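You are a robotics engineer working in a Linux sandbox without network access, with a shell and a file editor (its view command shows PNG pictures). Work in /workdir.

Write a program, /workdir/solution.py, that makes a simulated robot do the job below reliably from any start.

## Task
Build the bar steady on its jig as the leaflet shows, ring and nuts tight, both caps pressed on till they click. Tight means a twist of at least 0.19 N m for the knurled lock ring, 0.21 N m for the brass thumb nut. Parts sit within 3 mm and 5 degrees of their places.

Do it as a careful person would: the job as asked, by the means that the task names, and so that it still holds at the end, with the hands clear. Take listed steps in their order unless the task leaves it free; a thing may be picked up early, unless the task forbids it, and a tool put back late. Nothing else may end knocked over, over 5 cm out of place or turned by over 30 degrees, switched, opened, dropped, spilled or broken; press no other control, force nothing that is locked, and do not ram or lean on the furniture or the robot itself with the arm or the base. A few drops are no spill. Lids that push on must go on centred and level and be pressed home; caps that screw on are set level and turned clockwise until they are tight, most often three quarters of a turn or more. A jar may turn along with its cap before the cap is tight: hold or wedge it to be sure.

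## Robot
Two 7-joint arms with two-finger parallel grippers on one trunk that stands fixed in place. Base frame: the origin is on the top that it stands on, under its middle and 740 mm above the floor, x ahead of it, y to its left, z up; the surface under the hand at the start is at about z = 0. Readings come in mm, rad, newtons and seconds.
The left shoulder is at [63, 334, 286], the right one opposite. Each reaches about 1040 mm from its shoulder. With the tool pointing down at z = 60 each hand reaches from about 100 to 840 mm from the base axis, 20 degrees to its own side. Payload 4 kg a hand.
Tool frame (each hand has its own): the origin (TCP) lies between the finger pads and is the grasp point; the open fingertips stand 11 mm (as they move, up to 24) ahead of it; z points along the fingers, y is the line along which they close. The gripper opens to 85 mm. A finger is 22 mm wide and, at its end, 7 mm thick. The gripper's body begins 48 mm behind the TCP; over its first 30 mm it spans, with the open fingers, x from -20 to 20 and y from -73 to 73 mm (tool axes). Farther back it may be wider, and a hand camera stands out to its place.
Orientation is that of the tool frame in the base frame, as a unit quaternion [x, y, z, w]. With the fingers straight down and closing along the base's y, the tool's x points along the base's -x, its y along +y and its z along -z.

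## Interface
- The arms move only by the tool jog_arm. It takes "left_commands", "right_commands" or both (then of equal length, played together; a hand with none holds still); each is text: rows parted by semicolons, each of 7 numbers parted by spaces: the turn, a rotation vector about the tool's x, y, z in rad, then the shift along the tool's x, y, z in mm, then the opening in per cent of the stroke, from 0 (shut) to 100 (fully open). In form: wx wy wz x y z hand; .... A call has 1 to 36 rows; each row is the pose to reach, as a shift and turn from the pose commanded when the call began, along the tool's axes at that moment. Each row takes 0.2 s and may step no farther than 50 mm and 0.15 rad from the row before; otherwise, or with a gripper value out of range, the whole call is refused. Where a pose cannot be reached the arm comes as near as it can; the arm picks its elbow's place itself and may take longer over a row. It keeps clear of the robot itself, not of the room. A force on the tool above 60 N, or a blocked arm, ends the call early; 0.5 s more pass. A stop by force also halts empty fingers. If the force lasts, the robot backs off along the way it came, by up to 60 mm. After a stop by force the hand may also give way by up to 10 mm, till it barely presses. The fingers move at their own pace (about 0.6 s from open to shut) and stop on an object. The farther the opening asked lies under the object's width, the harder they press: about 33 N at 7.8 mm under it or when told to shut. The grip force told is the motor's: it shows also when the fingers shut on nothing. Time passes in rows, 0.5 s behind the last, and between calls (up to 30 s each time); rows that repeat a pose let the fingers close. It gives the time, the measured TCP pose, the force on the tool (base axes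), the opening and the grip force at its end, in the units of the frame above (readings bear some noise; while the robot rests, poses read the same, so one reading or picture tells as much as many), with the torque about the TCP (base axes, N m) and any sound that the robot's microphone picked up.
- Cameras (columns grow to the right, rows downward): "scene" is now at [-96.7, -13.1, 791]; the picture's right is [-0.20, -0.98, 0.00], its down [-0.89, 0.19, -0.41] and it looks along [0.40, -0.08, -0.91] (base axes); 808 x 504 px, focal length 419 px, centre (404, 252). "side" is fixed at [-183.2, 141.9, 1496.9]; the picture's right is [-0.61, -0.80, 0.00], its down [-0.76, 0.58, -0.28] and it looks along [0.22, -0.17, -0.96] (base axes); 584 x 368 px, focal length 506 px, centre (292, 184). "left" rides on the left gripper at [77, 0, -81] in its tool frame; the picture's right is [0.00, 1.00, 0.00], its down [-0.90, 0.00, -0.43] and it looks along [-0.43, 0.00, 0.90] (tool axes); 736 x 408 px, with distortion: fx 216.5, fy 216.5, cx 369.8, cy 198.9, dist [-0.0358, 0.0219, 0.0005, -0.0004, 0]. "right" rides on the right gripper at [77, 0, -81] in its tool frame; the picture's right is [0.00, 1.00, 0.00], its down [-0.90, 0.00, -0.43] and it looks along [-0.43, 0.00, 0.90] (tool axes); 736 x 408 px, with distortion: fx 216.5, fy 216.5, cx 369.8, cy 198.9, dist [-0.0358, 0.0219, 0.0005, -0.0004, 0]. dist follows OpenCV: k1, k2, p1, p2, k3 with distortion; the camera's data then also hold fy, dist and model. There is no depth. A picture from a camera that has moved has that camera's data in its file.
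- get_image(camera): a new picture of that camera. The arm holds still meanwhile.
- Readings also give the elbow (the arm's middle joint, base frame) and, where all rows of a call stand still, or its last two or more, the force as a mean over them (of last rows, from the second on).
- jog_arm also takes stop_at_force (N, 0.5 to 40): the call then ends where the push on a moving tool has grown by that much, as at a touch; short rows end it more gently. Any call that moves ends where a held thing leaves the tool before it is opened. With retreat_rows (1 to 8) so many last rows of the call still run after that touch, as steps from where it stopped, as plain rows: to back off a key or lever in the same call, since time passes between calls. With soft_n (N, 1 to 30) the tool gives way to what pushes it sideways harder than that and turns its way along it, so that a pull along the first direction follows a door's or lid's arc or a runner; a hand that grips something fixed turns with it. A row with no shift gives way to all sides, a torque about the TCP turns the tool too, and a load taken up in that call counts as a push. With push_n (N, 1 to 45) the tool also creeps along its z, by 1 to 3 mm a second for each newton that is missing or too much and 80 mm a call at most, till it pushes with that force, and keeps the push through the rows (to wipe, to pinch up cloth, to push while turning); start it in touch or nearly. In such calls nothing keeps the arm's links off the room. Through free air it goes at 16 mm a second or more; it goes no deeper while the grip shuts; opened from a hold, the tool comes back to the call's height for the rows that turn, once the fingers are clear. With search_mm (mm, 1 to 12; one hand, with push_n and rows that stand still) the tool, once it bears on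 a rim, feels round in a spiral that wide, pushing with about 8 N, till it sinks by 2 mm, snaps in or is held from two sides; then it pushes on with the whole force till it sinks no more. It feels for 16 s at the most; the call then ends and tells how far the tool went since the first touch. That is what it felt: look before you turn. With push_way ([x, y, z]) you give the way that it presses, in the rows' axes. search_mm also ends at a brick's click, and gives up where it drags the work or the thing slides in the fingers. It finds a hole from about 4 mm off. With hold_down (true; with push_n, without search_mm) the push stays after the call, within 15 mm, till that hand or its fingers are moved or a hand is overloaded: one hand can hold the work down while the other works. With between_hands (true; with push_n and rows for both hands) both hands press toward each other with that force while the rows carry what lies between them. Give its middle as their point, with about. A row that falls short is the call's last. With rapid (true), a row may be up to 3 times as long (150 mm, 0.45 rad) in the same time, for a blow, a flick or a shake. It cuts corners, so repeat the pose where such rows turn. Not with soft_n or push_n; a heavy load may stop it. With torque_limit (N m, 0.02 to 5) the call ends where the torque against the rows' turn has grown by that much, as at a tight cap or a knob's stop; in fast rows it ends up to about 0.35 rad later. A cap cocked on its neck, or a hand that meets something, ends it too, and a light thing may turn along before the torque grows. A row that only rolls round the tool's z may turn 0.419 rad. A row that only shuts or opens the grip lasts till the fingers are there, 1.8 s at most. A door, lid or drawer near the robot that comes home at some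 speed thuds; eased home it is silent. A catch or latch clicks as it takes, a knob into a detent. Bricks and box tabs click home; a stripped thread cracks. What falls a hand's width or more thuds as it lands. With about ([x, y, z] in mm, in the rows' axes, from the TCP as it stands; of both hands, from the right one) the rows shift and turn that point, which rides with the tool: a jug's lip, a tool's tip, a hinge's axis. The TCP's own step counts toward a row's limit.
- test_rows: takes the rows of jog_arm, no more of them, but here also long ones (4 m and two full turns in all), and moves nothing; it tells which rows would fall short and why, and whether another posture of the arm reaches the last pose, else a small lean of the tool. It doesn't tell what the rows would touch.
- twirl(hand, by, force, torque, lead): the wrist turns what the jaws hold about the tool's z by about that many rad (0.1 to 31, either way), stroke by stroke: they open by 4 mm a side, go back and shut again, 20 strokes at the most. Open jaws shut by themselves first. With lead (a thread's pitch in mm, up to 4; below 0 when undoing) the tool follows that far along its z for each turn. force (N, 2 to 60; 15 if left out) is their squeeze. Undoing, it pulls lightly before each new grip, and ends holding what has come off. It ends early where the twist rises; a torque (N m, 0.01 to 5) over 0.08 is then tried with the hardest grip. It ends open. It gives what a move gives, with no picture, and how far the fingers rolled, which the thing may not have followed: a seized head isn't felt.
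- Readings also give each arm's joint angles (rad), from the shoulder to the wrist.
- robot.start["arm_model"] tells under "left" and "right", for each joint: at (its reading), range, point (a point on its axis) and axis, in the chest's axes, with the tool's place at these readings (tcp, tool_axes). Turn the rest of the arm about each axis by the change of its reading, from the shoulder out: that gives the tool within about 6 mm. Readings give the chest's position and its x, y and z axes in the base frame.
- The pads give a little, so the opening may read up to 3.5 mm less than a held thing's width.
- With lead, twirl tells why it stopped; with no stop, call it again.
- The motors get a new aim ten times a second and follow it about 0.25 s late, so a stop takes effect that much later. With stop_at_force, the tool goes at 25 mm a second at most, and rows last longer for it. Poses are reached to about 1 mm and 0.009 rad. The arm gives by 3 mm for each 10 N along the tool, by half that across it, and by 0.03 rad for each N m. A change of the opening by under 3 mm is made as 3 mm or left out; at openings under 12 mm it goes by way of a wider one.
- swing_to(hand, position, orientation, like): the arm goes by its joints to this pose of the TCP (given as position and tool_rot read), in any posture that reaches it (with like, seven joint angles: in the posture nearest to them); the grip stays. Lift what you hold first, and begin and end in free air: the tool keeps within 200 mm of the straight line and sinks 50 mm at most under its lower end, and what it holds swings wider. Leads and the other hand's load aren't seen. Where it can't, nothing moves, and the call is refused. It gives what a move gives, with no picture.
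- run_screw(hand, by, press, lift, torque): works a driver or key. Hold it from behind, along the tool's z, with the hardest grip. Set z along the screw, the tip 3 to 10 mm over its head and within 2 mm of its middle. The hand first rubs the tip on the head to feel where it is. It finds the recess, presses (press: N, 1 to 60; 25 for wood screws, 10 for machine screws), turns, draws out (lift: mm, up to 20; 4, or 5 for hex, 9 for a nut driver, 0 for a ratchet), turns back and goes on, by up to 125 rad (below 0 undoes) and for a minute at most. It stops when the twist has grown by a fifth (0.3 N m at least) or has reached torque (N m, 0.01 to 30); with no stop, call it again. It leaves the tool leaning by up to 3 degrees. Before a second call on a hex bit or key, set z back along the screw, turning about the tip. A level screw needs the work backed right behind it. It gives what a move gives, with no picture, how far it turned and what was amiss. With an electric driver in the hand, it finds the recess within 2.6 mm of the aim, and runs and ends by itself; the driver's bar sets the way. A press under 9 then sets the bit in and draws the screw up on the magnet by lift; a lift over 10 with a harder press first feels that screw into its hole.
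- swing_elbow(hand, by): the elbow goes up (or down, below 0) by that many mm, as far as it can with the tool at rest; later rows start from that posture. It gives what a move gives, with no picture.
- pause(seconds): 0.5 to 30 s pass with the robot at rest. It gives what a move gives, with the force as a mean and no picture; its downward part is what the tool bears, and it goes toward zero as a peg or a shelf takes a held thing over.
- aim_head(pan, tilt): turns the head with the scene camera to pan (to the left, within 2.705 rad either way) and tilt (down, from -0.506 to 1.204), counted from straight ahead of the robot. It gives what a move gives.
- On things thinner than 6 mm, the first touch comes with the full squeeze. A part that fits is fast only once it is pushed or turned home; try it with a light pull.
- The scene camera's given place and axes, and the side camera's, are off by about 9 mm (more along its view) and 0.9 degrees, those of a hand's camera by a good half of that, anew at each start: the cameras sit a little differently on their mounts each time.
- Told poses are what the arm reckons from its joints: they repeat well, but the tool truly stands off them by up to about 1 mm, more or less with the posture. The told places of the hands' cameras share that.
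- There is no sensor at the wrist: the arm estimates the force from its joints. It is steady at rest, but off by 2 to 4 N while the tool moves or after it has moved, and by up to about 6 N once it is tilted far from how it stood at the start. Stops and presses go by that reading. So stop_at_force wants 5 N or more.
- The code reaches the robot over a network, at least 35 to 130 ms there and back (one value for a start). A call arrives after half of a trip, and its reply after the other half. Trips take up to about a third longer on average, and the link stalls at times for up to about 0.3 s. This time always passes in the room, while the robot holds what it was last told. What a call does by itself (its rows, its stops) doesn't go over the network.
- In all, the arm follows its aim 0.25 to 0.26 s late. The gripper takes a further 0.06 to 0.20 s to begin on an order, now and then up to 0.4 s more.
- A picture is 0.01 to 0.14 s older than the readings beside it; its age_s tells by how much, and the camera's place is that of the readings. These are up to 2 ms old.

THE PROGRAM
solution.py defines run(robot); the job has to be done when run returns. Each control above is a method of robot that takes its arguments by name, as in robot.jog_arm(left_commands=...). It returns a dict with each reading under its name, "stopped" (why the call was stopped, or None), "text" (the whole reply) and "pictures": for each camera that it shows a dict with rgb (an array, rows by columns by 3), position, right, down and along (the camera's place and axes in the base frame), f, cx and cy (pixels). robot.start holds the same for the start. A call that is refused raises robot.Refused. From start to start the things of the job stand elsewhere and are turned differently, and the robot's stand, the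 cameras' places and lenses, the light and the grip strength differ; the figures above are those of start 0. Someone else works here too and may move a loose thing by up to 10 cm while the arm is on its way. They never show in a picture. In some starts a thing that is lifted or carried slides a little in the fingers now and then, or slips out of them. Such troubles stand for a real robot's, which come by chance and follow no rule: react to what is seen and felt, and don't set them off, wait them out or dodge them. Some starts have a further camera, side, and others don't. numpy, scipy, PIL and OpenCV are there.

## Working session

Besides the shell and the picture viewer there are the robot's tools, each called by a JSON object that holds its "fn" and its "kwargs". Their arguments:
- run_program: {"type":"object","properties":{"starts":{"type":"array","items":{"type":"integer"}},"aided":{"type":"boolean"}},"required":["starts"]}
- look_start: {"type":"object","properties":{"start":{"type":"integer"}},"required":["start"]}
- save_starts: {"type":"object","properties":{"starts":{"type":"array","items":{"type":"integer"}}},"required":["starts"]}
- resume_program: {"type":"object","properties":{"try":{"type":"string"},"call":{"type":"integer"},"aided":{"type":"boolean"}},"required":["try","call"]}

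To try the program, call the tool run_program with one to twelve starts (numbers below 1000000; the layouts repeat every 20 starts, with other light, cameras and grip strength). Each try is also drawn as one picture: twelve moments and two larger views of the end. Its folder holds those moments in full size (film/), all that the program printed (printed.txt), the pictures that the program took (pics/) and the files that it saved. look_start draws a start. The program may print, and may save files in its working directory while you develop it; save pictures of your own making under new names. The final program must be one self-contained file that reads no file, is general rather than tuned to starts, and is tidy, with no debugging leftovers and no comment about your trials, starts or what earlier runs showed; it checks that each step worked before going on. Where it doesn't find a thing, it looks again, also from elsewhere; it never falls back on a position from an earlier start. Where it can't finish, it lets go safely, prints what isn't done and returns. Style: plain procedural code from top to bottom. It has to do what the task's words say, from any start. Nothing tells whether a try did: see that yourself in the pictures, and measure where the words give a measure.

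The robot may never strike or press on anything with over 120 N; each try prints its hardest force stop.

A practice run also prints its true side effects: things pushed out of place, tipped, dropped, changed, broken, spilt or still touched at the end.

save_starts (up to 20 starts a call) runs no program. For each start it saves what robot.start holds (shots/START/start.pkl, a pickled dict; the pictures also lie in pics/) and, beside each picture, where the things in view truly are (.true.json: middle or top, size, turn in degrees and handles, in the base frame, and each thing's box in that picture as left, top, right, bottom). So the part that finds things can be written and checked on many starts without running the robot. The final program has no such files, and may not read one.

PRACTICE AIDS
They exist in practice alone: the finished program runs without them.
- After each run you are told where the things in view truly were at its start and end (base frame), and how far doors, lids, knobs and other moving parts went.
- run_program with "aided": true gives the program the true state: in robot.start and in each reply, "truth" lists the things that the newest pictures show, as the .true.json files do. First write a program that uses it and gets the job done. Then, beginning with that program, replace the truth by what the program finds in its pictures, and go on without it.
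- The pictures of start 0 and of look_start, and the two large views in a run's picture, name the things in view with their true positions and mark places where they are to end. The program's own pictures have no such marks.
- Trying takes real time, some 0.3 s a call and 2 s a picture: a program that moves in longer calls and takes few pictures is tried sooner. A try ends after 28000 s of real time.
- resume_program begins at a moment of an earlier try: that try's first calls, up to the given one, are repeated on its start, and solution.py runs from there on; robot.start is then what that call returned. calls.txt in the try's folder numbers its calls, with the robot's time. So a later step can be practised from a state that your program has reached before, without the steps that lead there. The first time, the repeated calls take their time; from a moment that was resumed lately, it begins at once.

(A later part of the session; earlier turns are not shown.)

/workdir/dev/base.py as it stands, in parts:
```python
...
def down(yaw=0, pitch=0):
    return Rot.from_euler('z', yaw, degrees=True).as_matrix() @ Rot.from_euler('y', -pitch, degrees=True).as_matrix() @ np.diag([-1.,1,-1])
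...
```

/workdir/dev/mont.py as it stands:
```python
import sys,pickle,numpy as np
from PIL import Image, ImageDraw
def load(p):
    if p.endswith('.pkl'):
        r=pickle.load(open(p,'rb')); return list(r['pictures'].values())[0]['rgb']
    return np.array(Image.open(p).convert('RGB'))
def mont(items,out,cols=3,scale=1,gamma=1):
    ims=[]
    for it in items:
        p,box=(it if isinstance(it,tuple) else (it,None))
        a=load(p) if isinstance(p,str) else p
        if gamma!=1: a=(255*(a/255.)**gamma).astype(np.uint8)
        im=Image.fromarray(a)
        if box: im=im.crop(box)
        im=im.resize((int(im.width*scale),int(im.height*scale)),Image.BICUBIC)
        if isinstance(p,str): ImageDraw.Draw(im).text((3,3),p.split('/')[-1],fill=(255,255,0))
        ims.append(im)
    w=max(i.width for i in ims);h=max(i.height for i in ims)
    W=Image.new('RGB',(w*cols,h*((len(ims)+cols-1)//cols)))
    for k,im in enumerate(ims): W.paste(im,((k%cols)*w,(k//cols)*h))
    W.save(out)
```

View /workdir/tmp/a.png

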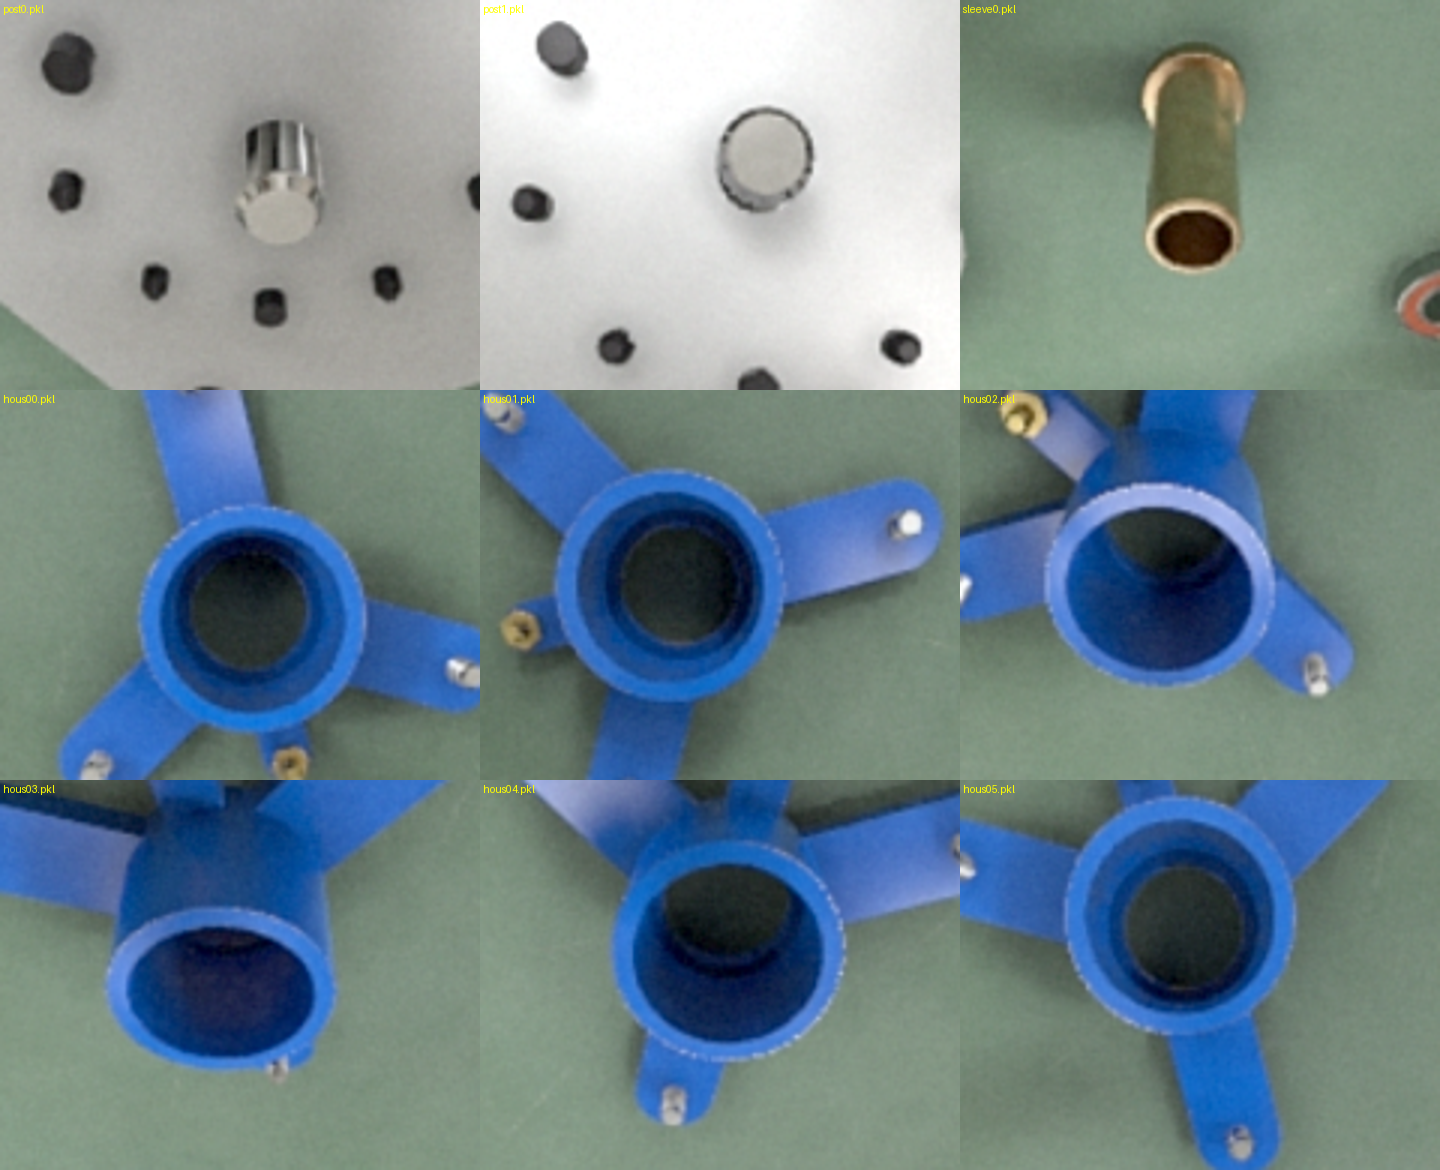

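```bash
cd /workdir; cat > dev/vis.py <<'E'
import numpy as np, cv2, pickle, json
from scipy.spatial.transform import Rotation as Rot
from scipy.optimize import least_squares
from scipy import ndimage
np.set_printoptions(precision=3, suppress=True, linewidth=200)
def loadpic(p):
    if p.endswith('.pkl'):
        r=pickle.load(open(p,'rb')); return list(r['pictures'].values())[0]
    d=json.load(open(p[:-4]+'.json')); d={k:(np.array(v) if isinstance(v,list) else v) for k,v in d.items()}
    d['rgb']=cv2.imread(p)[:,:,::-1].copy(); return d
def camof(pic, corr=np.zeros(6), intr=None):
    A=np.array([pic['right'],pic['down'],pic['along']]).T
    u,s,vt=np.linalg.svd(A); A=u@vt
    c=dict(R=A@Rot.from_rotvec(corr[:3]).as_matrix(), p=np.array(pic['position'])+A@corr[3:6], f=pic['f'], cx=pic['cx'], cy=pic['cy'], dist=np.array(pic.get('dist',np.zeros(5)),float), rgb=pic['rgb'])
    if intr is not None:
        c['f']+=intr[0]; c['cx']+=intr[1]; c['cy']+=intr[2]; c['dist']=c['dist']+np.array([intr[3],intr[4],0,0,0])
    return c
def project(c,P):
    Q=(np.asarray(P,float)-c['p'])@c['R']
    z=np.maximum(Q[...,2],1e-3); x=Q[...,0]/z; y=Q[...,1]/z
    k1,k2,p1,p2,k3=c['dist']; r2=np.minimum(x*x+y*y,9); g=1+r2*(k1+r2*(k2+r2*k3))
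    return np.stack([c['f']*(x*g+2*p1*x*y+p2*(r2+2*x*x))+c['cx'], c['f']*(y*g+p1*(r2+2*y*y)+2*p2*x*y)+c['cy']],-1)
def rectify(c,centre,half,z,res=0.5):
    a=np.arange(-half,half,res)
    X,Y=np.meshgrid(centre[0]-a,centre[1]-a,indexing='ij')
    uv=project(c,np.stack([X,Y,np.full_like(X,z)],-1)).astype(np.float32)
    return cv2.remap(c['rgb'],uv[...,0],uv[...,1],cv2.INTER_CUBIC)
E
python3 -c "
import sys; sys.path.insert(0,'dev')
from mont import *; from vis import *
d='runs/003_start0/'
mont([rectify(camof(loadpic(d+n+'.pkl')),(322,-106),150,10,0.6) for n in ['jigL00','jigL04','jigL07','jigL11','jigL12','jigR00']],'tmp/a.png',3,1)
"
```

```text
(no output)
```

View /workdir/tmp/a.png

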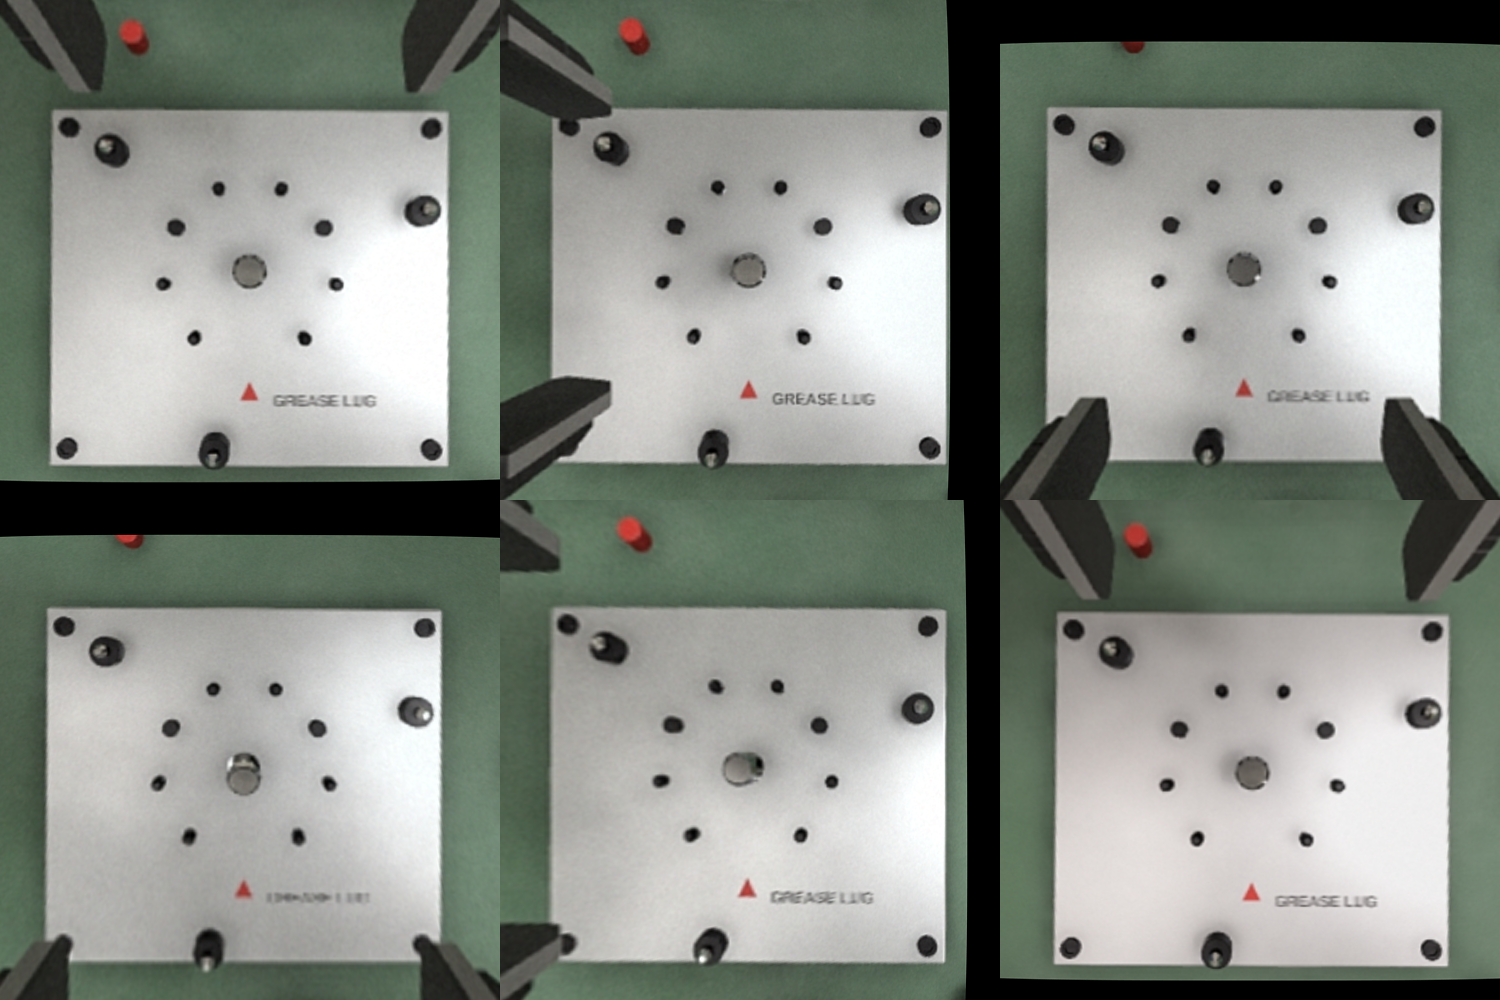

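```bash
cd /workdir; cat >> dev/vis.py <<'E'
def sample(img,uv):
    uv=uv.astype(np.float32)
    return cv2.remap(img,uv[...,0],uv[...,1],cv2.INTER_CUBIC,borderMode=cv2.BORDER_REPLICATE)
def find_edges(img,uv,nrm,reach,pol=0):
    s=np.arange(-reach-0.5,reach+0.51,0.25)
    prof=sample(img,uv[:,None,:]+s[None,:,None]*nrm[:,None,:])
    if prof.ndim==2: prof=prof[...,None]
    g=ndimage.gaussian_filter1d(prof,2.0,axis=1,order=1,mode='nearest')*4
    m=np.linalg.norm(g,axis=2)
    pol=np.broadcast_to(pol,len(uv))
    m=np.where((pol[:,None]*g.sum(2)>=0),m,0)
    k=np.clip(np.argmax(m[:,2:-2],1)+2,2,len(s)-3); i=np.arange(len(uv))
    a,b,c=m[i,k-1],m[i,k],m[i,k+1]
    ok=(b>=a)&(b>=c)&(b>0)
    d=s[k]+0.25*0.5*(a-c)/np.minimum(a-2*b+c,-1e-6)
    return d,b*ok
def circ(cx,cy,z,r,ang):
    return np.stack([cx+r*np.cos(ang),cy+r*np.sin(ang),z+0*ang],-1)
def rz(a): return np.array([[np.cos(a),-np.sin(a),0],[np.sin(a),np.cos(a),0],[0,0,1]])
def draw(c,uv,col=(255,0,0),scale=3,im=None):
    if im is None: im=cv2.resize(c['rgb'],None,fx=scale,fy=scale,interpolation=cv2.INTER_CUBIC)
    for u,v in uv:
        if abs(u)<5000 and abs(v)<5000: cv2.circle(im,(int(round((u+.5)*scale-.5)),int(round((v+.5)*scale-.5))),1,col,-1)
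    return im
E
cat > dev/cal1.py <<'E'
import sys; sys.path.insert(0,'dev')
from mont import *; from vis import *
d='runs/003_start0/'
names=['jigL%02d'%k for k in range(14)]+['post0','post1']+['jigR%02d'%k for k in (0,1,2,3,5,9,10)]
pics=[loadpic(d+n+'.pkl') for n in names]
hand=[0 if 'R' not in n else 1 for n in names]
P=dict(jx=310,jy=-105.4,jz=10,ja=0.0, ex0=-117,ex1=96,ey=119, sx0=-107,sx1=86,sy=109,sr=6.5,sh=0.5, px=48.5,py=18.5,pr=3.5,ph=9, bx=25,by=44,br=5,bh=8, qx=70,qy=82,qr=9,qh=14, tx0=-78,tx1=-66,ty=5.5)
for h in (0,1):
    for k in range(6): P[f'c{h}{k}']=0.
for k in range(5): P[f'i{k}']=0.
keys=list(P)
def prims(P):
    cyl=[]
    for x in (P['sx0'],P['sx1']):
        for s in (-1,1): cyl.append((x,s*P['sy'],P['sr'],P['sh']))
    for a in (0,120,240):
        R=rz(np.radians(a))
        for s in (-1,1):
            q=R@[P['px'],s*P['py'],0]; cyl.append((q[0],q[1],P['pr'],P['ph']))
        q=R@[P['qx'],P['qy'],0]; cyl.append((q[0],q[1],P['qr'],P['qh']))
    for s in (-1,1): cyl.append((P['bx'],s*P['by'],P['br'],P['bh']))
    c=[(P['ex0'],-P['ey']),(P['ex1'],-P['ey']),(P['ex1'],P['ey']),(P['ex0'],P['ey'])]
    t=[(P['tx0'],-P['ty']),(P['tx1'],0),(P['tx0'],P['ty'])]
    lines=[(c[i],c[(i+1)%4],30,-1) for i in range(4)]+[(t[i],t[(i+1)%3],4,1) for i in range(3)]
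    return cyl,lines
def pts(P,cp,sel=None):
    cyl,lines=prims(P); Rj=rz(P['ja']); o=np.array([P['jx'],P['jy'],P['jz']])
    cl=(cp-o)@Rj
    X=[];T=[];pol=[];ids=[]
    ang=np.linspace(0,2*np.pi,16,endpoint=False)
    news=[]
    for i,(x,y,r,h) in enumerate(cyl):
        near=((cl[0]-x)*np.cos(ang)+(cl[1]-y)*np.sin(ang)>r) if sel is None else sel[i]
        news.append(near)
        X.append(circ(x,y,np.where(near,0,h),r,ang)); T.append(np.stack([-np.sin(ang),np.cos(ang),0*ang],-1)); pol+=[1]*16; ids+=[i]*16
    for j,(a,b,n,p) in enumerate(lines):
        a=np.array([*a,0]);b=np.array([*b,0]); s=np.linspace(0.25 if n<10 else .05,0.75 if n<10 else .95,n)[:,None]
        X.append(a+s*(b-a)); T.append(np.tile((b-a)/np.linalg.norm(b-a),(n,1))); pol+=[p]*n; ids+=[100+j]*n
    return np.vstack(X)@Rj.T+o,np.vstack(T)@Rj.T,np.array(pol),news,np.array(ids)
def cam(P,i,dv=None):
    h=hand[i]
    c=camof(pics[i],np.array([P[f'c{h}{k}']*(0.01 if k<3 else 1) for k in range(6)]),[P['i0'],P['i1'],P['i2'],P['i3']*.01,P['i4']*.01])
    if dv is not None:
        c['p']=c['p']+dv[3:]; c['R']=Rot.from_rotvec(dv[:3]*0.01).as_matrix()@c['R']
    return c
grey=[p['rgb'][...,1].astype(np.float32) for p in pics]
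def fmask(uv): return (uv[:,1]<232)|((np.abs(uv[:,0]-368)<70)&(uv[:,1]<340))
DV=np.zeros((len(pics),6))
def solve(free,reach,perview=False):
    global DV
    obs=[]
    for i in range(len(pics)):
        c=cam(P,i,DV[i]); X,T,pol,sel,ids=pts(P,c['p']); uv=project(c,X); t=project(c,X+T*.1)-uv; t/=np.linalg.norm(t,axis=1)[:,None]
        n=np.stack([-t[:,1],t[:,0]],1)
        dd,st=find_edges(grey[i],uv,n,reach,pol)
        ok=(st>6)&fmask(uv)&(uv[:,1]>5)&(np.abs(uv[:,0]-368)<260)
        obs.append((sel,ok,n[ok],(uv+dd[:,None]*n)[ok],ids[ok]))
    def resv(Q,i,dv):
        sel,ok,n,tg,_=obs[i]; c=cam(Q,i,dv); X=pts(Q,c['p'],sel)[0][ok]
        return ((project(c,X)-tg)*n).sum(1)
    for it in range(3):
        rows=[];rs=[]
        nf=len(free); N=nf+(6*len(pics) if perview else 0)
        for i in range(len(pics)):
            r=resv(P,i,DV[i]); J=np.zeros((len(r),N))
            for j,k in enumerate(free):
                Q=dict(P);Q[k]+=1e-3; J[:,j]=(resv(Q,i,DV[i])-r)/1e-3
            if perview:
                for j in range(6):
                    dv=DV[i].copy();dv[j]+=1e-3; J[:,nf+6*i+j]=(resv(P,i,dv)-r)/1e-3
            w=1/np.sqrt(1+(r/(0.15*reach+.1))**2); rows.append(J*w[:,None]); rs.append(r*w)
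        J=np.vstack(rows);r=np.concatenate(rs); H=J.T@J+1e-4*np.eye(N); g=J.T@r
        if perview:
            lam=np.tile([20,20,20,1,1,1],len(pics))*1.0; H[nf:,nf:]+=np.diag(lam); g[nf:]+=lam*DV.ravel()
        dx=-np.linalg.solve(H,g)
        for j,k in enumerate(free): P[k]+=dx[j]
        if perview: DV+=dx[nf:].reshape(-1,6)
    R=[resv(P,i,DV[i]) for i in range(len(pics))]
    print('reach',reach,'mad',np.round([np.median(np.abs(r)) for r in R],2))
    return obs,R
ck=[k for k in keys if k[0]=='c']; jk=['jx','jy','jz','ja']; gk=[k for k in keys if k not in ck+jk and k[0]!='i']; ik=[k for k in keys if k[0]=='i']
for reach in (6,4,3): solve(ck+jk,reach)
for reach in (3,2,2): solve(ck+jk+gk,reach)
print({k:round(float(v),2) for k,v in P.items()})
for reach in (2,1.5): solve(ck+jk+gk,reach,True)
print({k:round(float(v),3) for k,v in P.items()})
for reach in (1.5,1.5): obs,R=solve(ck+jk+gk+ik,reach,True)
print({k:round(float(v),3) for k,v in P.items()})
print(DV)
ids=np.concatenate([o[4] for o in obs]); r=np.concatenate(R)
print({int(i):(round(float(np.median(r[ids==i])),2),round(float(np.std(r[ids==i])),2)) for i in np.unique(ids)})
pickle.dump((P,DV,names),open('tmp/cal1.pkl','wb'))
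c=cam(P,14,DV[14]); Image.fromarray(draw(c,project(c,pts(P,c['p'])[0]),scale=3)[:900,500:1800]).save('tmp/a.png')
E
time python3 dev/cal1.py
```

```text
reach 6 mad [0.47 0.73 0.48 0.42 0.83 0.51 0.58 0.81 1.03 0.95 0.93 0.83 0.38 0.36 0.76 0.96 0.38 0.59 0.63 0.58 0.56 0.62 1.07]
reach 4 mad [0.47 0.83 0.46 0.42 0.93 0.38 0.47 0.51 0.7  0.64 0.8  0.51 0.37 0.36 0.51 0.86 0.31 0.53 0.6  0.56 0.51 0.49 1.09]
reach 3 mad [0.48 0.8  0.44 0.4  0.95 0.37 0.46 0.45 0.66 0.62 0.72 0.48 0.37 0.37 0.49 0.84 0.31 0.5  0.61 0.56 0.51 0.5  1.12]
reach 3 mad [0.37 0.61 0.23 0.24 0.86 0.21 0.29 0.27 0.39 0.42 0.56 0.32 0.25 0.22 0.28 0.67 0.22 0.43 0.34 0.37 0.29 0.46 1.22]
reach 2 mad [0.39 0.64 0.21 0.2  0.87 0.2  0.28 0.23 0.34 0.38 0.51 0.31 0.22 0.2  0.27 0.64 0.24 0.44 0.31 0.34 0.26 0.46 1.16]
reach 2 mad [0.4  0.65 0.2  0.2  0.87 0.2  0.28 0.21 0.32 0.37 0.48 0.3  0.22 0.19 0.27 0.66 0.25 0.46 0.3  0.34 0.25 0.47 1.18]
{'jx': 310.61, 'jy': -104.0, 'jz': 12.58, 'ja': 0.0, 'ex0': -116.75, 'ex1': 95.77, 'ey': 118.73, 'sx0': -106.09, 'sx1': 84.98, 'sy': 107.98, 'sr': 5.67, 'sh': 2.66, 'px': 48.0, 'py': 18.39, 'pr': 3.63, 'ph': 5.96, 'bx': 25.05, 'by': 43.33, 'br': 4.65, 'bh': 7.32, 'qx': 69.98, 'qy': 80.96, 'qr': 8.6, 'qh': 9.7, 'tx0': -77.52, 'tx1': -66.71, 'ty': 5.43, 'c00': -0.34, 'c01': 0.16, 'c02': -0.8, 'c03': 1.41, 'c04': 0.9, 'c05': -2.85, 'c10': -1.27, 'c11': 0.62, 'c12': -0.78, 'c13': 1.65, 'c14': -0.5, 'c15': -5.03, 'i0': 0.0, 'i1': 0.0, 'i2': 0.0, 'i3': 0.0, 'i4': 0.0}
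reach 2 mad [0.14 0.13 0.21 0.12 0.15 0.15 0.15 0.16 0.18 0.18 0.17 0.15 0.16 0.13 0.23 0.18 0.13 0.16 0.13 0.14 0.12 0.15 0.24]
reach 1.5 mad [0.13 0.13 0.2  0.12 0.15 0.17 0.16 0.15 0.19 0.18 0.17 0.15 0.16 0.13 0.23 0.19 0.12 0.15 0.13 0.14 0.13 0.14 0.15]
{'jx': 310.931, 'jy': -104.391, 'jz': 12.807, 'ja': 0.001, 'ex0': -116.678, 'ex1': 95.764, 'ey': 118.621, 'sx0': -106.064, 'sx1': 84.898, 'sy': 107.912, 'sr': 5.697, 'sh': 2.665, 'px': 47.99, 'py': 18.386, 'pr': 3.668, 'ph': 5.884, 'bx': 25.039, 'by': 43.313, 'br': 4.672, 'bh': 7.279, 'qx': 69.967, 'qy': 80.964, 'qr': 8.667, 'qh': 9.422, 'tx0': -77.584, 'tx1': -66.817, 'ty': 5.428, 'c00': -0.43, 'c01': 0.162, 'c02': -0.488, 'c03': 1.106, 'c04': 0.737, 'c05': -3.063, 'c10': -0.883, 'c11': 0.069, 'c12': -0.743, 'c13': 2.845, 'c14': 0.951, 'c15': -4.62, 'i0': 0.0, 'i1': 0.0, 'i2': 0.0, 'i3': 0.0, 'i4': 0.0}
reach 1.5 mad [0.13 0.13 0.18 0.12 0.13 0.15 0.14 0.15 0.2  0.16 0.16 0.14 0.15 0.12 0.21 0.19 0.13 0.14 0.13 0.12 0.12 0.13 0.13]
reach 1.5 mad [0.13 0.14 0.18 0.12 0.13 0.16 0.13 0.15 0.19 0.16 0.16 0.14 0.15 0.13 0.19 0.19 0.13 0.13 0.13 0.12 0.11 0.13 0.13]
{'jx': 310.883, 'jy': -104.425, 'jz': 12.712, 'ja': 0.003, 'ex0': -116.5, 'ex1': 95.697, 'ey': 118.473, 'sx0': -105.817, 'sx1': 84.824, 'sy': 107.75, 'sr': 5.683, 'sh': 2.642, 'px': 48.017, 'py': 18.395, 'pr': 3.681, 'ph': 5.787, 'bx': 25.048, 'by': 43.341, 'br': 4.69, 'bh': 7.163, 'qx': 69.93, 'qy': 80.939, 'qr': 8.67, 'qh': 9.362, 'tx0': -77.601, 'tx1': -66.842, 'ty': 5.435, 'c00': -0.208, 'c01': 0.206, 'c02': -0.634, 'c03': 0.497, 'c04': 0.447, 'c05': -3.723, 'c10': -0.679, 'c11': 0.114, 'c12': -0.896, 'c13': 2.15, 'c14': 0.587, 'c15': -5.281, 'i0': 0.887, 'i1': -0.687, 'i2': -0.734, 'i3': 0.285, 'i4': 0.095}
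[[-0.043 -0.028 -0.032 -0.369 -0.006 -0.967]
 [-0.105 -0.007 -0.076 -0.298  0.005 -0.632]
 [-0.11  -0.131  0.015  0.1   -0.079 -0.118]
 [-0.114 -0.117  0.024  0.143  0.127 -0.071]
 [-0.076 -0.155  0.051  0.844  0.101 -0.102]
 [-0.08  -0.075 -0.033 -0.047 -0.074  0.166]
 [-0.147 -0.085  0.003  0.348 -0.266  0.303]
 [-0.236 -0.052  0.033  0.127 -0.283  0.678]
 [-0.218 -0.195  0.034  0.119 -0.148  0.405]
 [-0.339 -0.145 -0.048  0.109 -0.264  0.593]
 [-0.263 -0.156 -0.09   0.209 -0.596  0.505]
 [-0.182 -0.049 -0.004  0.249 -0.365  0.366]
 [-0.092 -0.059 -0.036  0.418 -0.268 -0.046]
 [-0.115 -0.098  0.065  0.03  -0.388 -0.314]
 [-0.044 -0.205  0.024 -0.286  0.035  0.018]
 [-0.022 -0.142  0.085  0.056  0.465 -0.938]
 [-0.016  0.096 -0.034 -0.013  0.072 -0.112]
 [-0.004  0.018  0.035 -0.316  0.23   0.327]
 [-0.038  0.038 -0.019 -0.451  0.081  0.087]
 [-0.028  0.016  0.002 -0.431 -0.073 -0.053]
 [-0.04   0.008  0.004 -0.396  0.053 -0.009]
 [ 0.066  0.027  0.017 -0.036  0.398  0.02 ]
 [ 0.117  0.05   0.005 -0.109  1.243 -0.105]]
{0: (-0.01, 0.19), 1: (-0.01, 0.22), 2: (0.03, 0.2), 3: (0.05, 0.2), 4: (0.04, 0.27), 5: (0.05, 0.31), 6: (0.04, 0.3), 7: (0.02, 0.23), 8: (-0.0, 0.26), 9: (-0.02, 0.35), 10: (-0.02, 0.24), 11: (0.01, 0.23), 12: (0.03, 0.25), 13: (-0.0, 0.2), 14: (0.03, 0.24), 100: (0.05, 0.31), 101: (0.01, 0.37), 102: (-0.04, 0.19), 103: (-0.01, 0.28), 104: (-0.08, 0.12), 105: (0.08, 0.13), 106: (0.0, 0.16)}
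real	0m16.290s
user	0m18.154s
sys	0m0.200s
```

```bash
cd /workdir
python3 - <<'E'
import sys; sys.path.insert(0,'dev')
from mont import *; from vis import *
P,DV,names=pickle.load(open('tmp/cal1.pkl','rb'))
d='runs/003_start0/'
def cam(n):
    h=1 if 'R' in n else 0
    c=camof(loadpic(d+n+'.pkl'),np.array([P[f'c{h}{k}']*(0.01 if k<3 else 1) for k in range(6)]),[P['i0'],P['i1'],P['i2'],P['i3']*.01,P['i4']*.01])
    if n in names:
        dv=DV[names.index(n)]; c['p']=c['p']+dv[3:]; c['R']=Rot.from_rotvec(dv[:3]*0.01).as_matrix()@c['R']
    return c
def side(c,x,y,z0=0,z1=45,half=16,res=0.1):
    # picture on the vertical plane through (x,y) facing the camera
    v=np.array([x,y])-c['p'][:2]; v/=np.linalg.norm(v); t=np.array([v[1],-v[0]])
    Z,A=np.meshgrid(np.arange(z1,z0,-res),np.arange(-half,half,res),indexing='ij')
    uv=project(c,np.stack([x+A*t[0],y+A*t[1],Z],-1)).astype(np.float32)
    im=cv2.remap(c['rgb'],uv[...,0],uv[...,1],cv2.INTER_CUBIC)
    im=(255*(im/255.)**.6).astype(np.uint8)
    for z in range(int(z0),int(z1),5):
        r=int((z1-z)/res); im[r-1:r,:12]=(255,0,0); im[r-1:r,int(half/res)-2:int(half/res)+2]=(255,0,0); cv2.putText(im,str(z),(14,r),0,.4,(255,0,0))
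    for a in range(-15,16,5): im[-10:,int((a+half)/res)]=(255,0,0)
    return im
out=[]
J=np.array([P['jx'],P['jy']])
for n,q in [('post1',rz(0)@[70,81,0]),('post1',rz(4*np.pi/3)@[70,81,0]),('jigL01',rz(4*np.pi/3)@[70,81,0]),('post0',[0,0,0])]:
    out.append(side(cam(n),*(J+q[:2]),5,50))
for n,a,r in [('hous03',195,70),('hous03',75,70),('hous03',15,47),('hous04',15,47)]:
    out.append(side(cam(n),389+r*np.cos(np.radians(a)),260+r*np.sin(np.radians(a)),0,45))
mont(out,'tmp/a.png',4,1)
E
```

```text
(no output)
```

View /workdir/tmp/a.png

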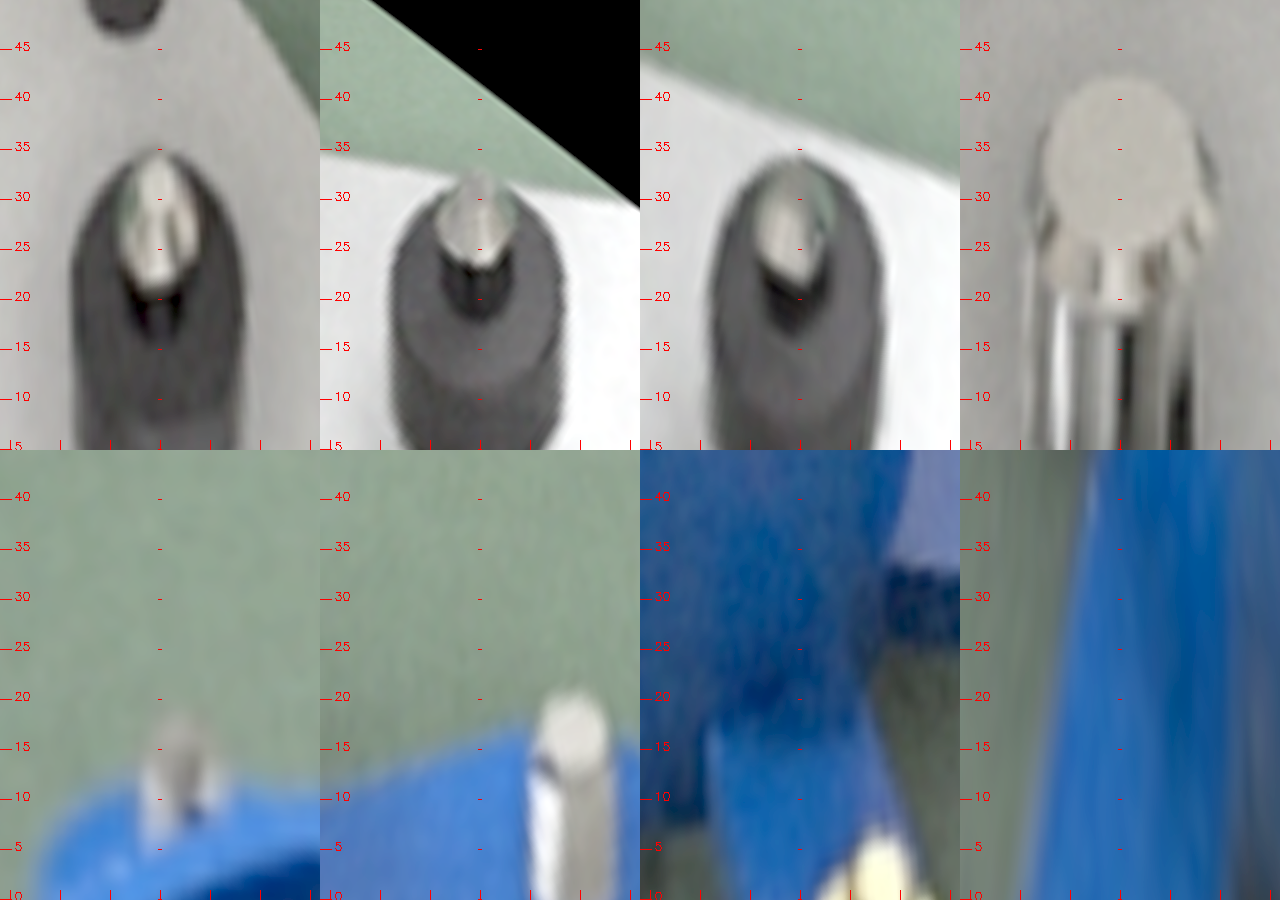

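```bash
cd /workdir; cat > dev/c3.py <<'E'
import sys; sys.path.insert(0,'dev')
from mont import *; from vis import *
P,DV,names=pickle.load(open('tmp/cal1.pkl','rb'))
def cam(n,d='runs/003_start0/',h=None):
    if h is None: h=1 if 'R' in n else 0
    c=camof(loadpic(d+n+'.pkl'),np.array([P[f'c{h}{k}']*(0.01 if k<3 else 1) for k in range(6)]),[P['i0'],P['i1'],P['i2'],P['i3']*.01,P['i4']*.01])
    if n in names:
        dv=DV[names.index(n)]; c['p']=c['p']+dv[3:]; c['R']=Rot.from_rotvec(dv[:3]*0.01).as_matrix()@c['R']
    return c
def side(c,x,y,z0=0,z1=45,half=16,res=0.1):
    v=np.array([x,y])-c['p'][:2]; v/=np.linalg.norm(v); t=np.array([v[1],-v[0]])
    Z,A=np.meshgrid(np.arange(z1,z0,-res),np.arange(-half,half,res),indexing='ij')
    uv=project(c,np.stack([x+A*t[0],y+A*t[1],Z],-1)).astype(np.float32)
    im=cv2.remap(c['rgb'],uv[...,0],uv[...,1],cv2.INTER_CUBIC)
    im=(255*(im/255.)**.6).astype(np.uint8)
    for z in range(int(z0),int(z1),5):
        r=int((z1-z)/res); im[r-1:r,:12]=(255,0,0); im[r-1:r,int(half/res)-2:int(half/res)+2]=(255,0,0); cv2.putText(im,str(z),(14,r),0,.4,(255,0,0))
    for a in range(-15,16,5): im[-10:,int((a+half)/res)]=(255,0,0)
    return im
def fitcirc(cams,x,y,z,r,free='xyzr',reaches=(4,2,1.5),arc=None):
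    p=dict(x=x,y=y,z=z,r=r); ang=np.linspace(0,2*np.pi,60,endpoint=False)
    for reach in reaches:
        obs=[]
        for c in cams:
            a=ang
            if arc is not None:
                d=np.cos(ang)*(c['p'][0]-p['x'])+np.sin(ang)*(c['p'][1]-p['y'])
                a=ang[(d>p['r']) if arc=='near' else (d<p['r'])]
            if len(a)==0: continue
            uv=project(c,circ(p['x'],p['y'],p['z'],p['r'],a)); t=project(c,circ(p['x'],p['y'],p['z'],p['r'],a+.01))-uv; t/=np.linalg.norm(t,axis=1)[:,None]; n=np.stack([-t[:,1],t[:,0]],1)
            dd,st=find_edges(c['rgb'].astype(np.float32),uv,n,reach); ok=st>5
            obs.append((c,a[ok],n[ok],(uv+dd[:,None]*n)[ok]))
        def f(v):
            q=dict(p); q.update(zip(free,v))
            return np.concatenate([((project(c,circ(q['x'],q['y'],q['z'],q['r'],a))-tg)*n).sum(1) for c,a,n,tg in obs])
        s=least_squares(f,[p[k] for k in free],loss='cauchy',f_scale=.2*reach); p.update(zip(free,s.x))
    return {k:round(float(v),2) for k,v in p.items()},round(float(np.median(np.abs(s.fun))),2)
E
python3 - <<'E'
exec(open('dev/c3.py').read())
mont([rectify(cam('hous00'),(389,260),100,10,0.4),rectify(cam('hous01'),(389,260),100,10,0.4),rectify(cam('hous05'),(389,260),100,10,0.4),rectify(cam('hous01'),(389,260),100,50,0.4),rectify(cam('links','runs/002_start0/',1),(251,-416),100,23,0.4),rectify(cam('nut','runs/002_start0/',1),(270,-340),100,23,0.4)],'tmp/a.png',3,1,.7)
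E
```

```text
(no output)
```

View /workdir/tmp/a.png

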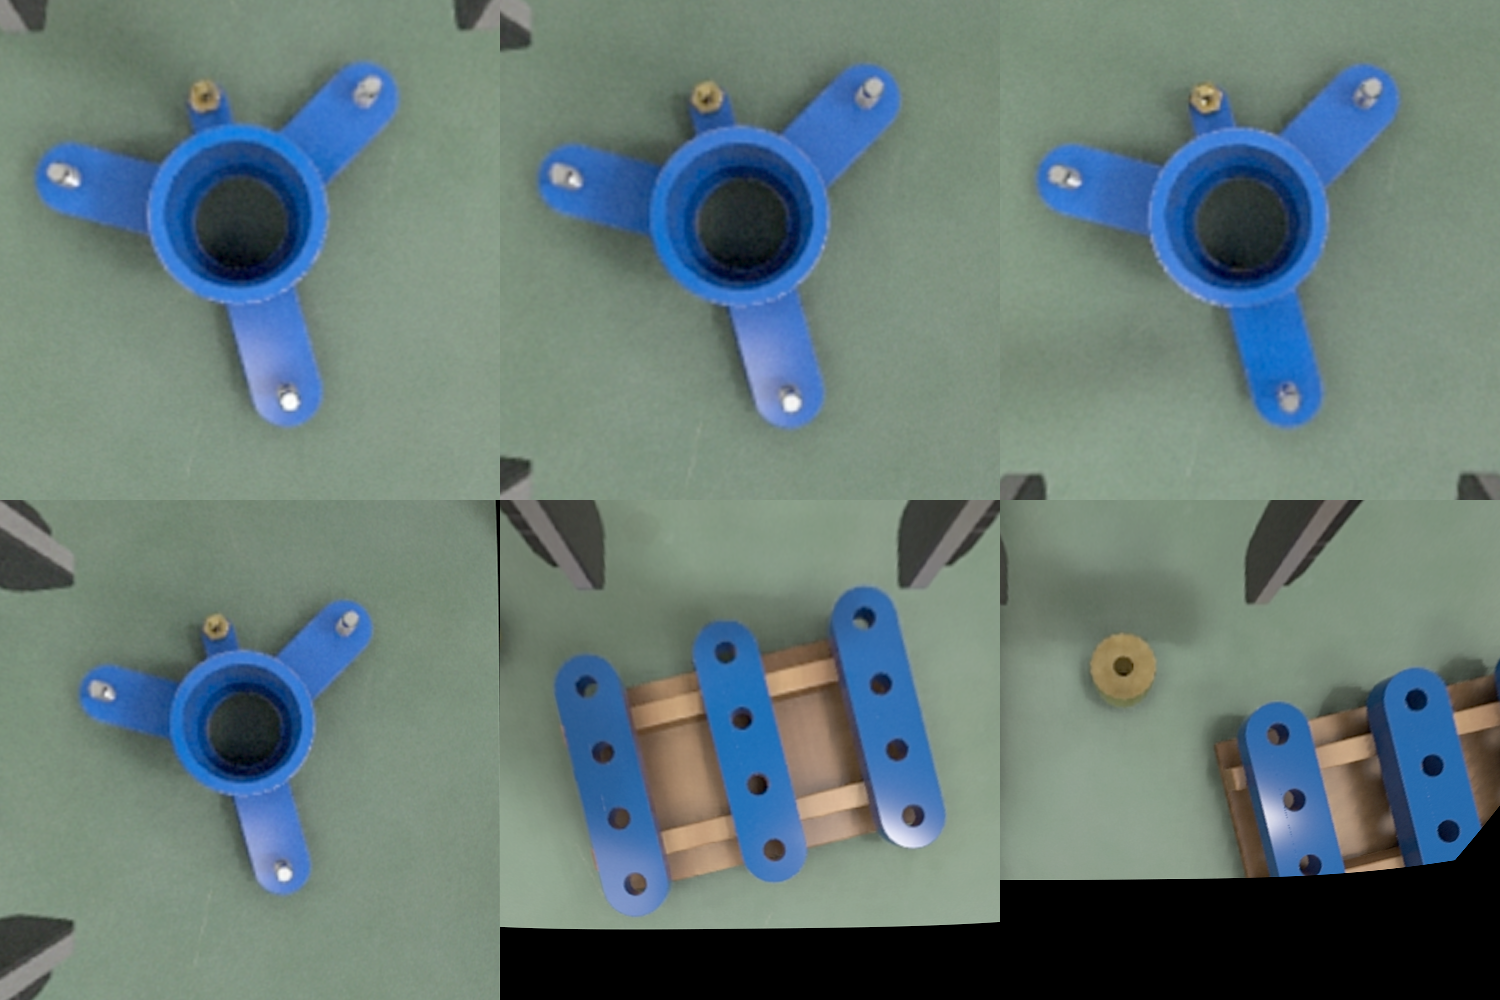

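```bash
cd /workdir; python3 - <<'E'
exec(open('dev/c3.py').read())
H=[cam('hous%02d'%k) for k in range(6)]
o,_=fitcirc(H,397,262.5,50,29,reaches=(3,2,1.5)); print('hub out',o,_)
for c in H: print(fitcirc([c],397,262.5,50,29,'xyr',reaches=(3,2,1.5)), fitcirc([c],397,262.5,50,24,'xyr',reaches=(2,1.5)))
x,y=o['x'],o['y']
print('hub in',fitcirc(H,x,y,50,24,reaches=(2,1.5)))
print('floor',fitcirc([H[0],H[1],H[5]],x,y,10,18.5,'xyr',reaches=(2,1.5)))
out=[]
for n,a,r in [('hous02',75,70),('hous03',75,70),('hous04',-45,70),('hous02',15,47),('hous03',15,47),('hous04',15,47),('hous03',-45,70),('hous02',-45,70)]:
    out.append(side(cam(n),x+r*np.cos(np.radians(a)),y+r*np.sin(np.radians(a)),-10,40))
mont(out,'tmp/a.png',4,.8)
L=cam('links','runs/002_start0/',1)
for u,v in [(725,652),(741,718),(758,784),(774,850)]:
    print(fitcirc([L],251+100-(v-500)*.4,-416+100-(u-500)*.4,23,4.5,'xyr',reaches=(2,1.5)))
Sl=[cam('sleeve0'),cam('sleeve','runs/002_start0/',0)]
for c in Sl:
  for r in (12.5,10): print(fitcirc([c],120,193,70,r,'xyr',reaches=(2,1.5)))
c=Sl[1]
for r in (23.5,21,15.5,12.7): print('bearing',fitcirc([c],118,29,12,r,'xyr',reaches=(2,1.5)))
c=cam('jigL01')
for r in (23.5,19): print('spacer',fitcirc([cam('hous','runs/002_start0/',0)],308,93,12,r,'xyr',reaches=(2,1.5)))
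c=cam('cap','runs/002_start0/',1)
for r in (14,4): print('nut',fitcirc([c],466,-473,16,r,'xyr',reaches=(3,1.5)))
print('cap',fitcirc([c],524,-431,20,13,'xyr',reaches=(3,1.5)))
print('post',fitcirc([cam(n) for n in names[:16]],310.9,-104.4,34,7.7,reaches=(1.5,1.5)))
E
```

```text
hub out {'x': 400.03, 'y': 263.63, 'z': 49.94, 'r': 29.21} 0.32
({'x': 397.57, 'y': 262.82, 'z': 50.0, 'r': 26.63}, 0.64) ({'x': 397.24, 'y': 262.66, 'z': 50.0, 'r': 26.28}, 0.26)
({'x': 399.93, 'y': 263.12, 'z': 50.0, 'r': 29.22}, 0.17) ({'x': 396.95, 'y': 262.67, 'z': 50.0, 'r': 26.3}, 0.24)
({'x': 399.77, 'y': 263.91, 'z': 50.0, 'r': 29.27}, 0.19) ({'x': 396.7, 'y': 262.76, 'z': 50.0, 'r': 26.2}, 0.28)
({'x': 400.45, 'y': 263.52, 'z': 50.0, 'r': 29.14}, 0.19) ({'x': 400.2, 'y': 263.56, 'z': 50.0, 'r': 23.74}, 0.09)
({'x': 399.76, 'y': 263.44, 'z': 50.0, 'r': 29.24}, 0.27) ({'x': 399.75, 'y': 263.75, 'z': 50.0, 'r': 23.66}, 0.1)
({'x': 399.91, 'y': 263.68, 'z': 50.0, 'r': 29.25}, 0.18) ({'x': 395.39, 'y': 261.46, 'z': 50.0, 'r': 24.49}, 0.61)
hub in ({'x': 400.0, 'y': 263.7, 'z': 50.0, 'r': 23.76}, 0.25)
floor ({'x': 399.63, 'y': 263.5, 'z': 10.0, 'r': 17.84}, 0.37)
({'x': 290.18, 'y': -406.02, 'z': 23.0, 'r': 4.34}, 0.1)
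({'x': 263.88, 'y': -412.58, 'z': 23.0, 'r': 4.36}, 0.15)
({'x': 237.36, 'y': -418.89, 'z': 23.0, 'r': 4.21}, 0.18)
({'x': 211.14, 'y': -425.62, 'z': 23.0, 'r': 4.43}, 0.12)
({'x': 119.02, 'y': 193.32, 'z': 70.0, 'r': 11.14}, 0.21)
({'x': 117.57, 'y': 193.67, 'z': 70.0, 'r': 9.88}, 0.1)
({'x': 119.49, 'y': 193.14, 'z': 70.0, 'r': 11.27}, 0.25)
({'x': 118.46, 'y': 193.64, 'z': 70.0, 'r': 10.19}, 0.08)
bearing ({'x': 117.58, 'y': 29.13, 'z': 12.0, 'r': 22.9}, 0.11)
bearing ({'x': 117.59, 'y': 28.8, 'z': 12.0, 'r': 20.78}, 0.15)
bearing ({'x': 117.56, 'y': 28.99, 'z': 12.0, 'r': 15.18}, 0.12)
bearing ({'x': 117.6, 'y': 28.9, 'z': 12.0, 'r': 12.59}, 0.12)
spacer ({'x': 306.49, 'y': 93.04, 'z': 12.0, 'r': 22.66}, 0.22)
spacer ({'x': 306.4, 'y': 93.16, 'z': 12.0, 'r': 18.34}, 0.19)
nut ({'x': 464.52, 'y': -473.03, 'z': 16.0, 'r': 13.95}, 0.26)
nut ({'x': 464.66, 'y': -472.95, 'z': 16.0, 'r': 4.17}, 0.13)
cap ({'x': 522.22, 'y': -430.8, 'z': 20.0, 'r': 13.41}, 0.1)
post ({'x': 310.91, 'y': -104.47, 'z': 34.39, 'r': 7.68}, 0.46)
```

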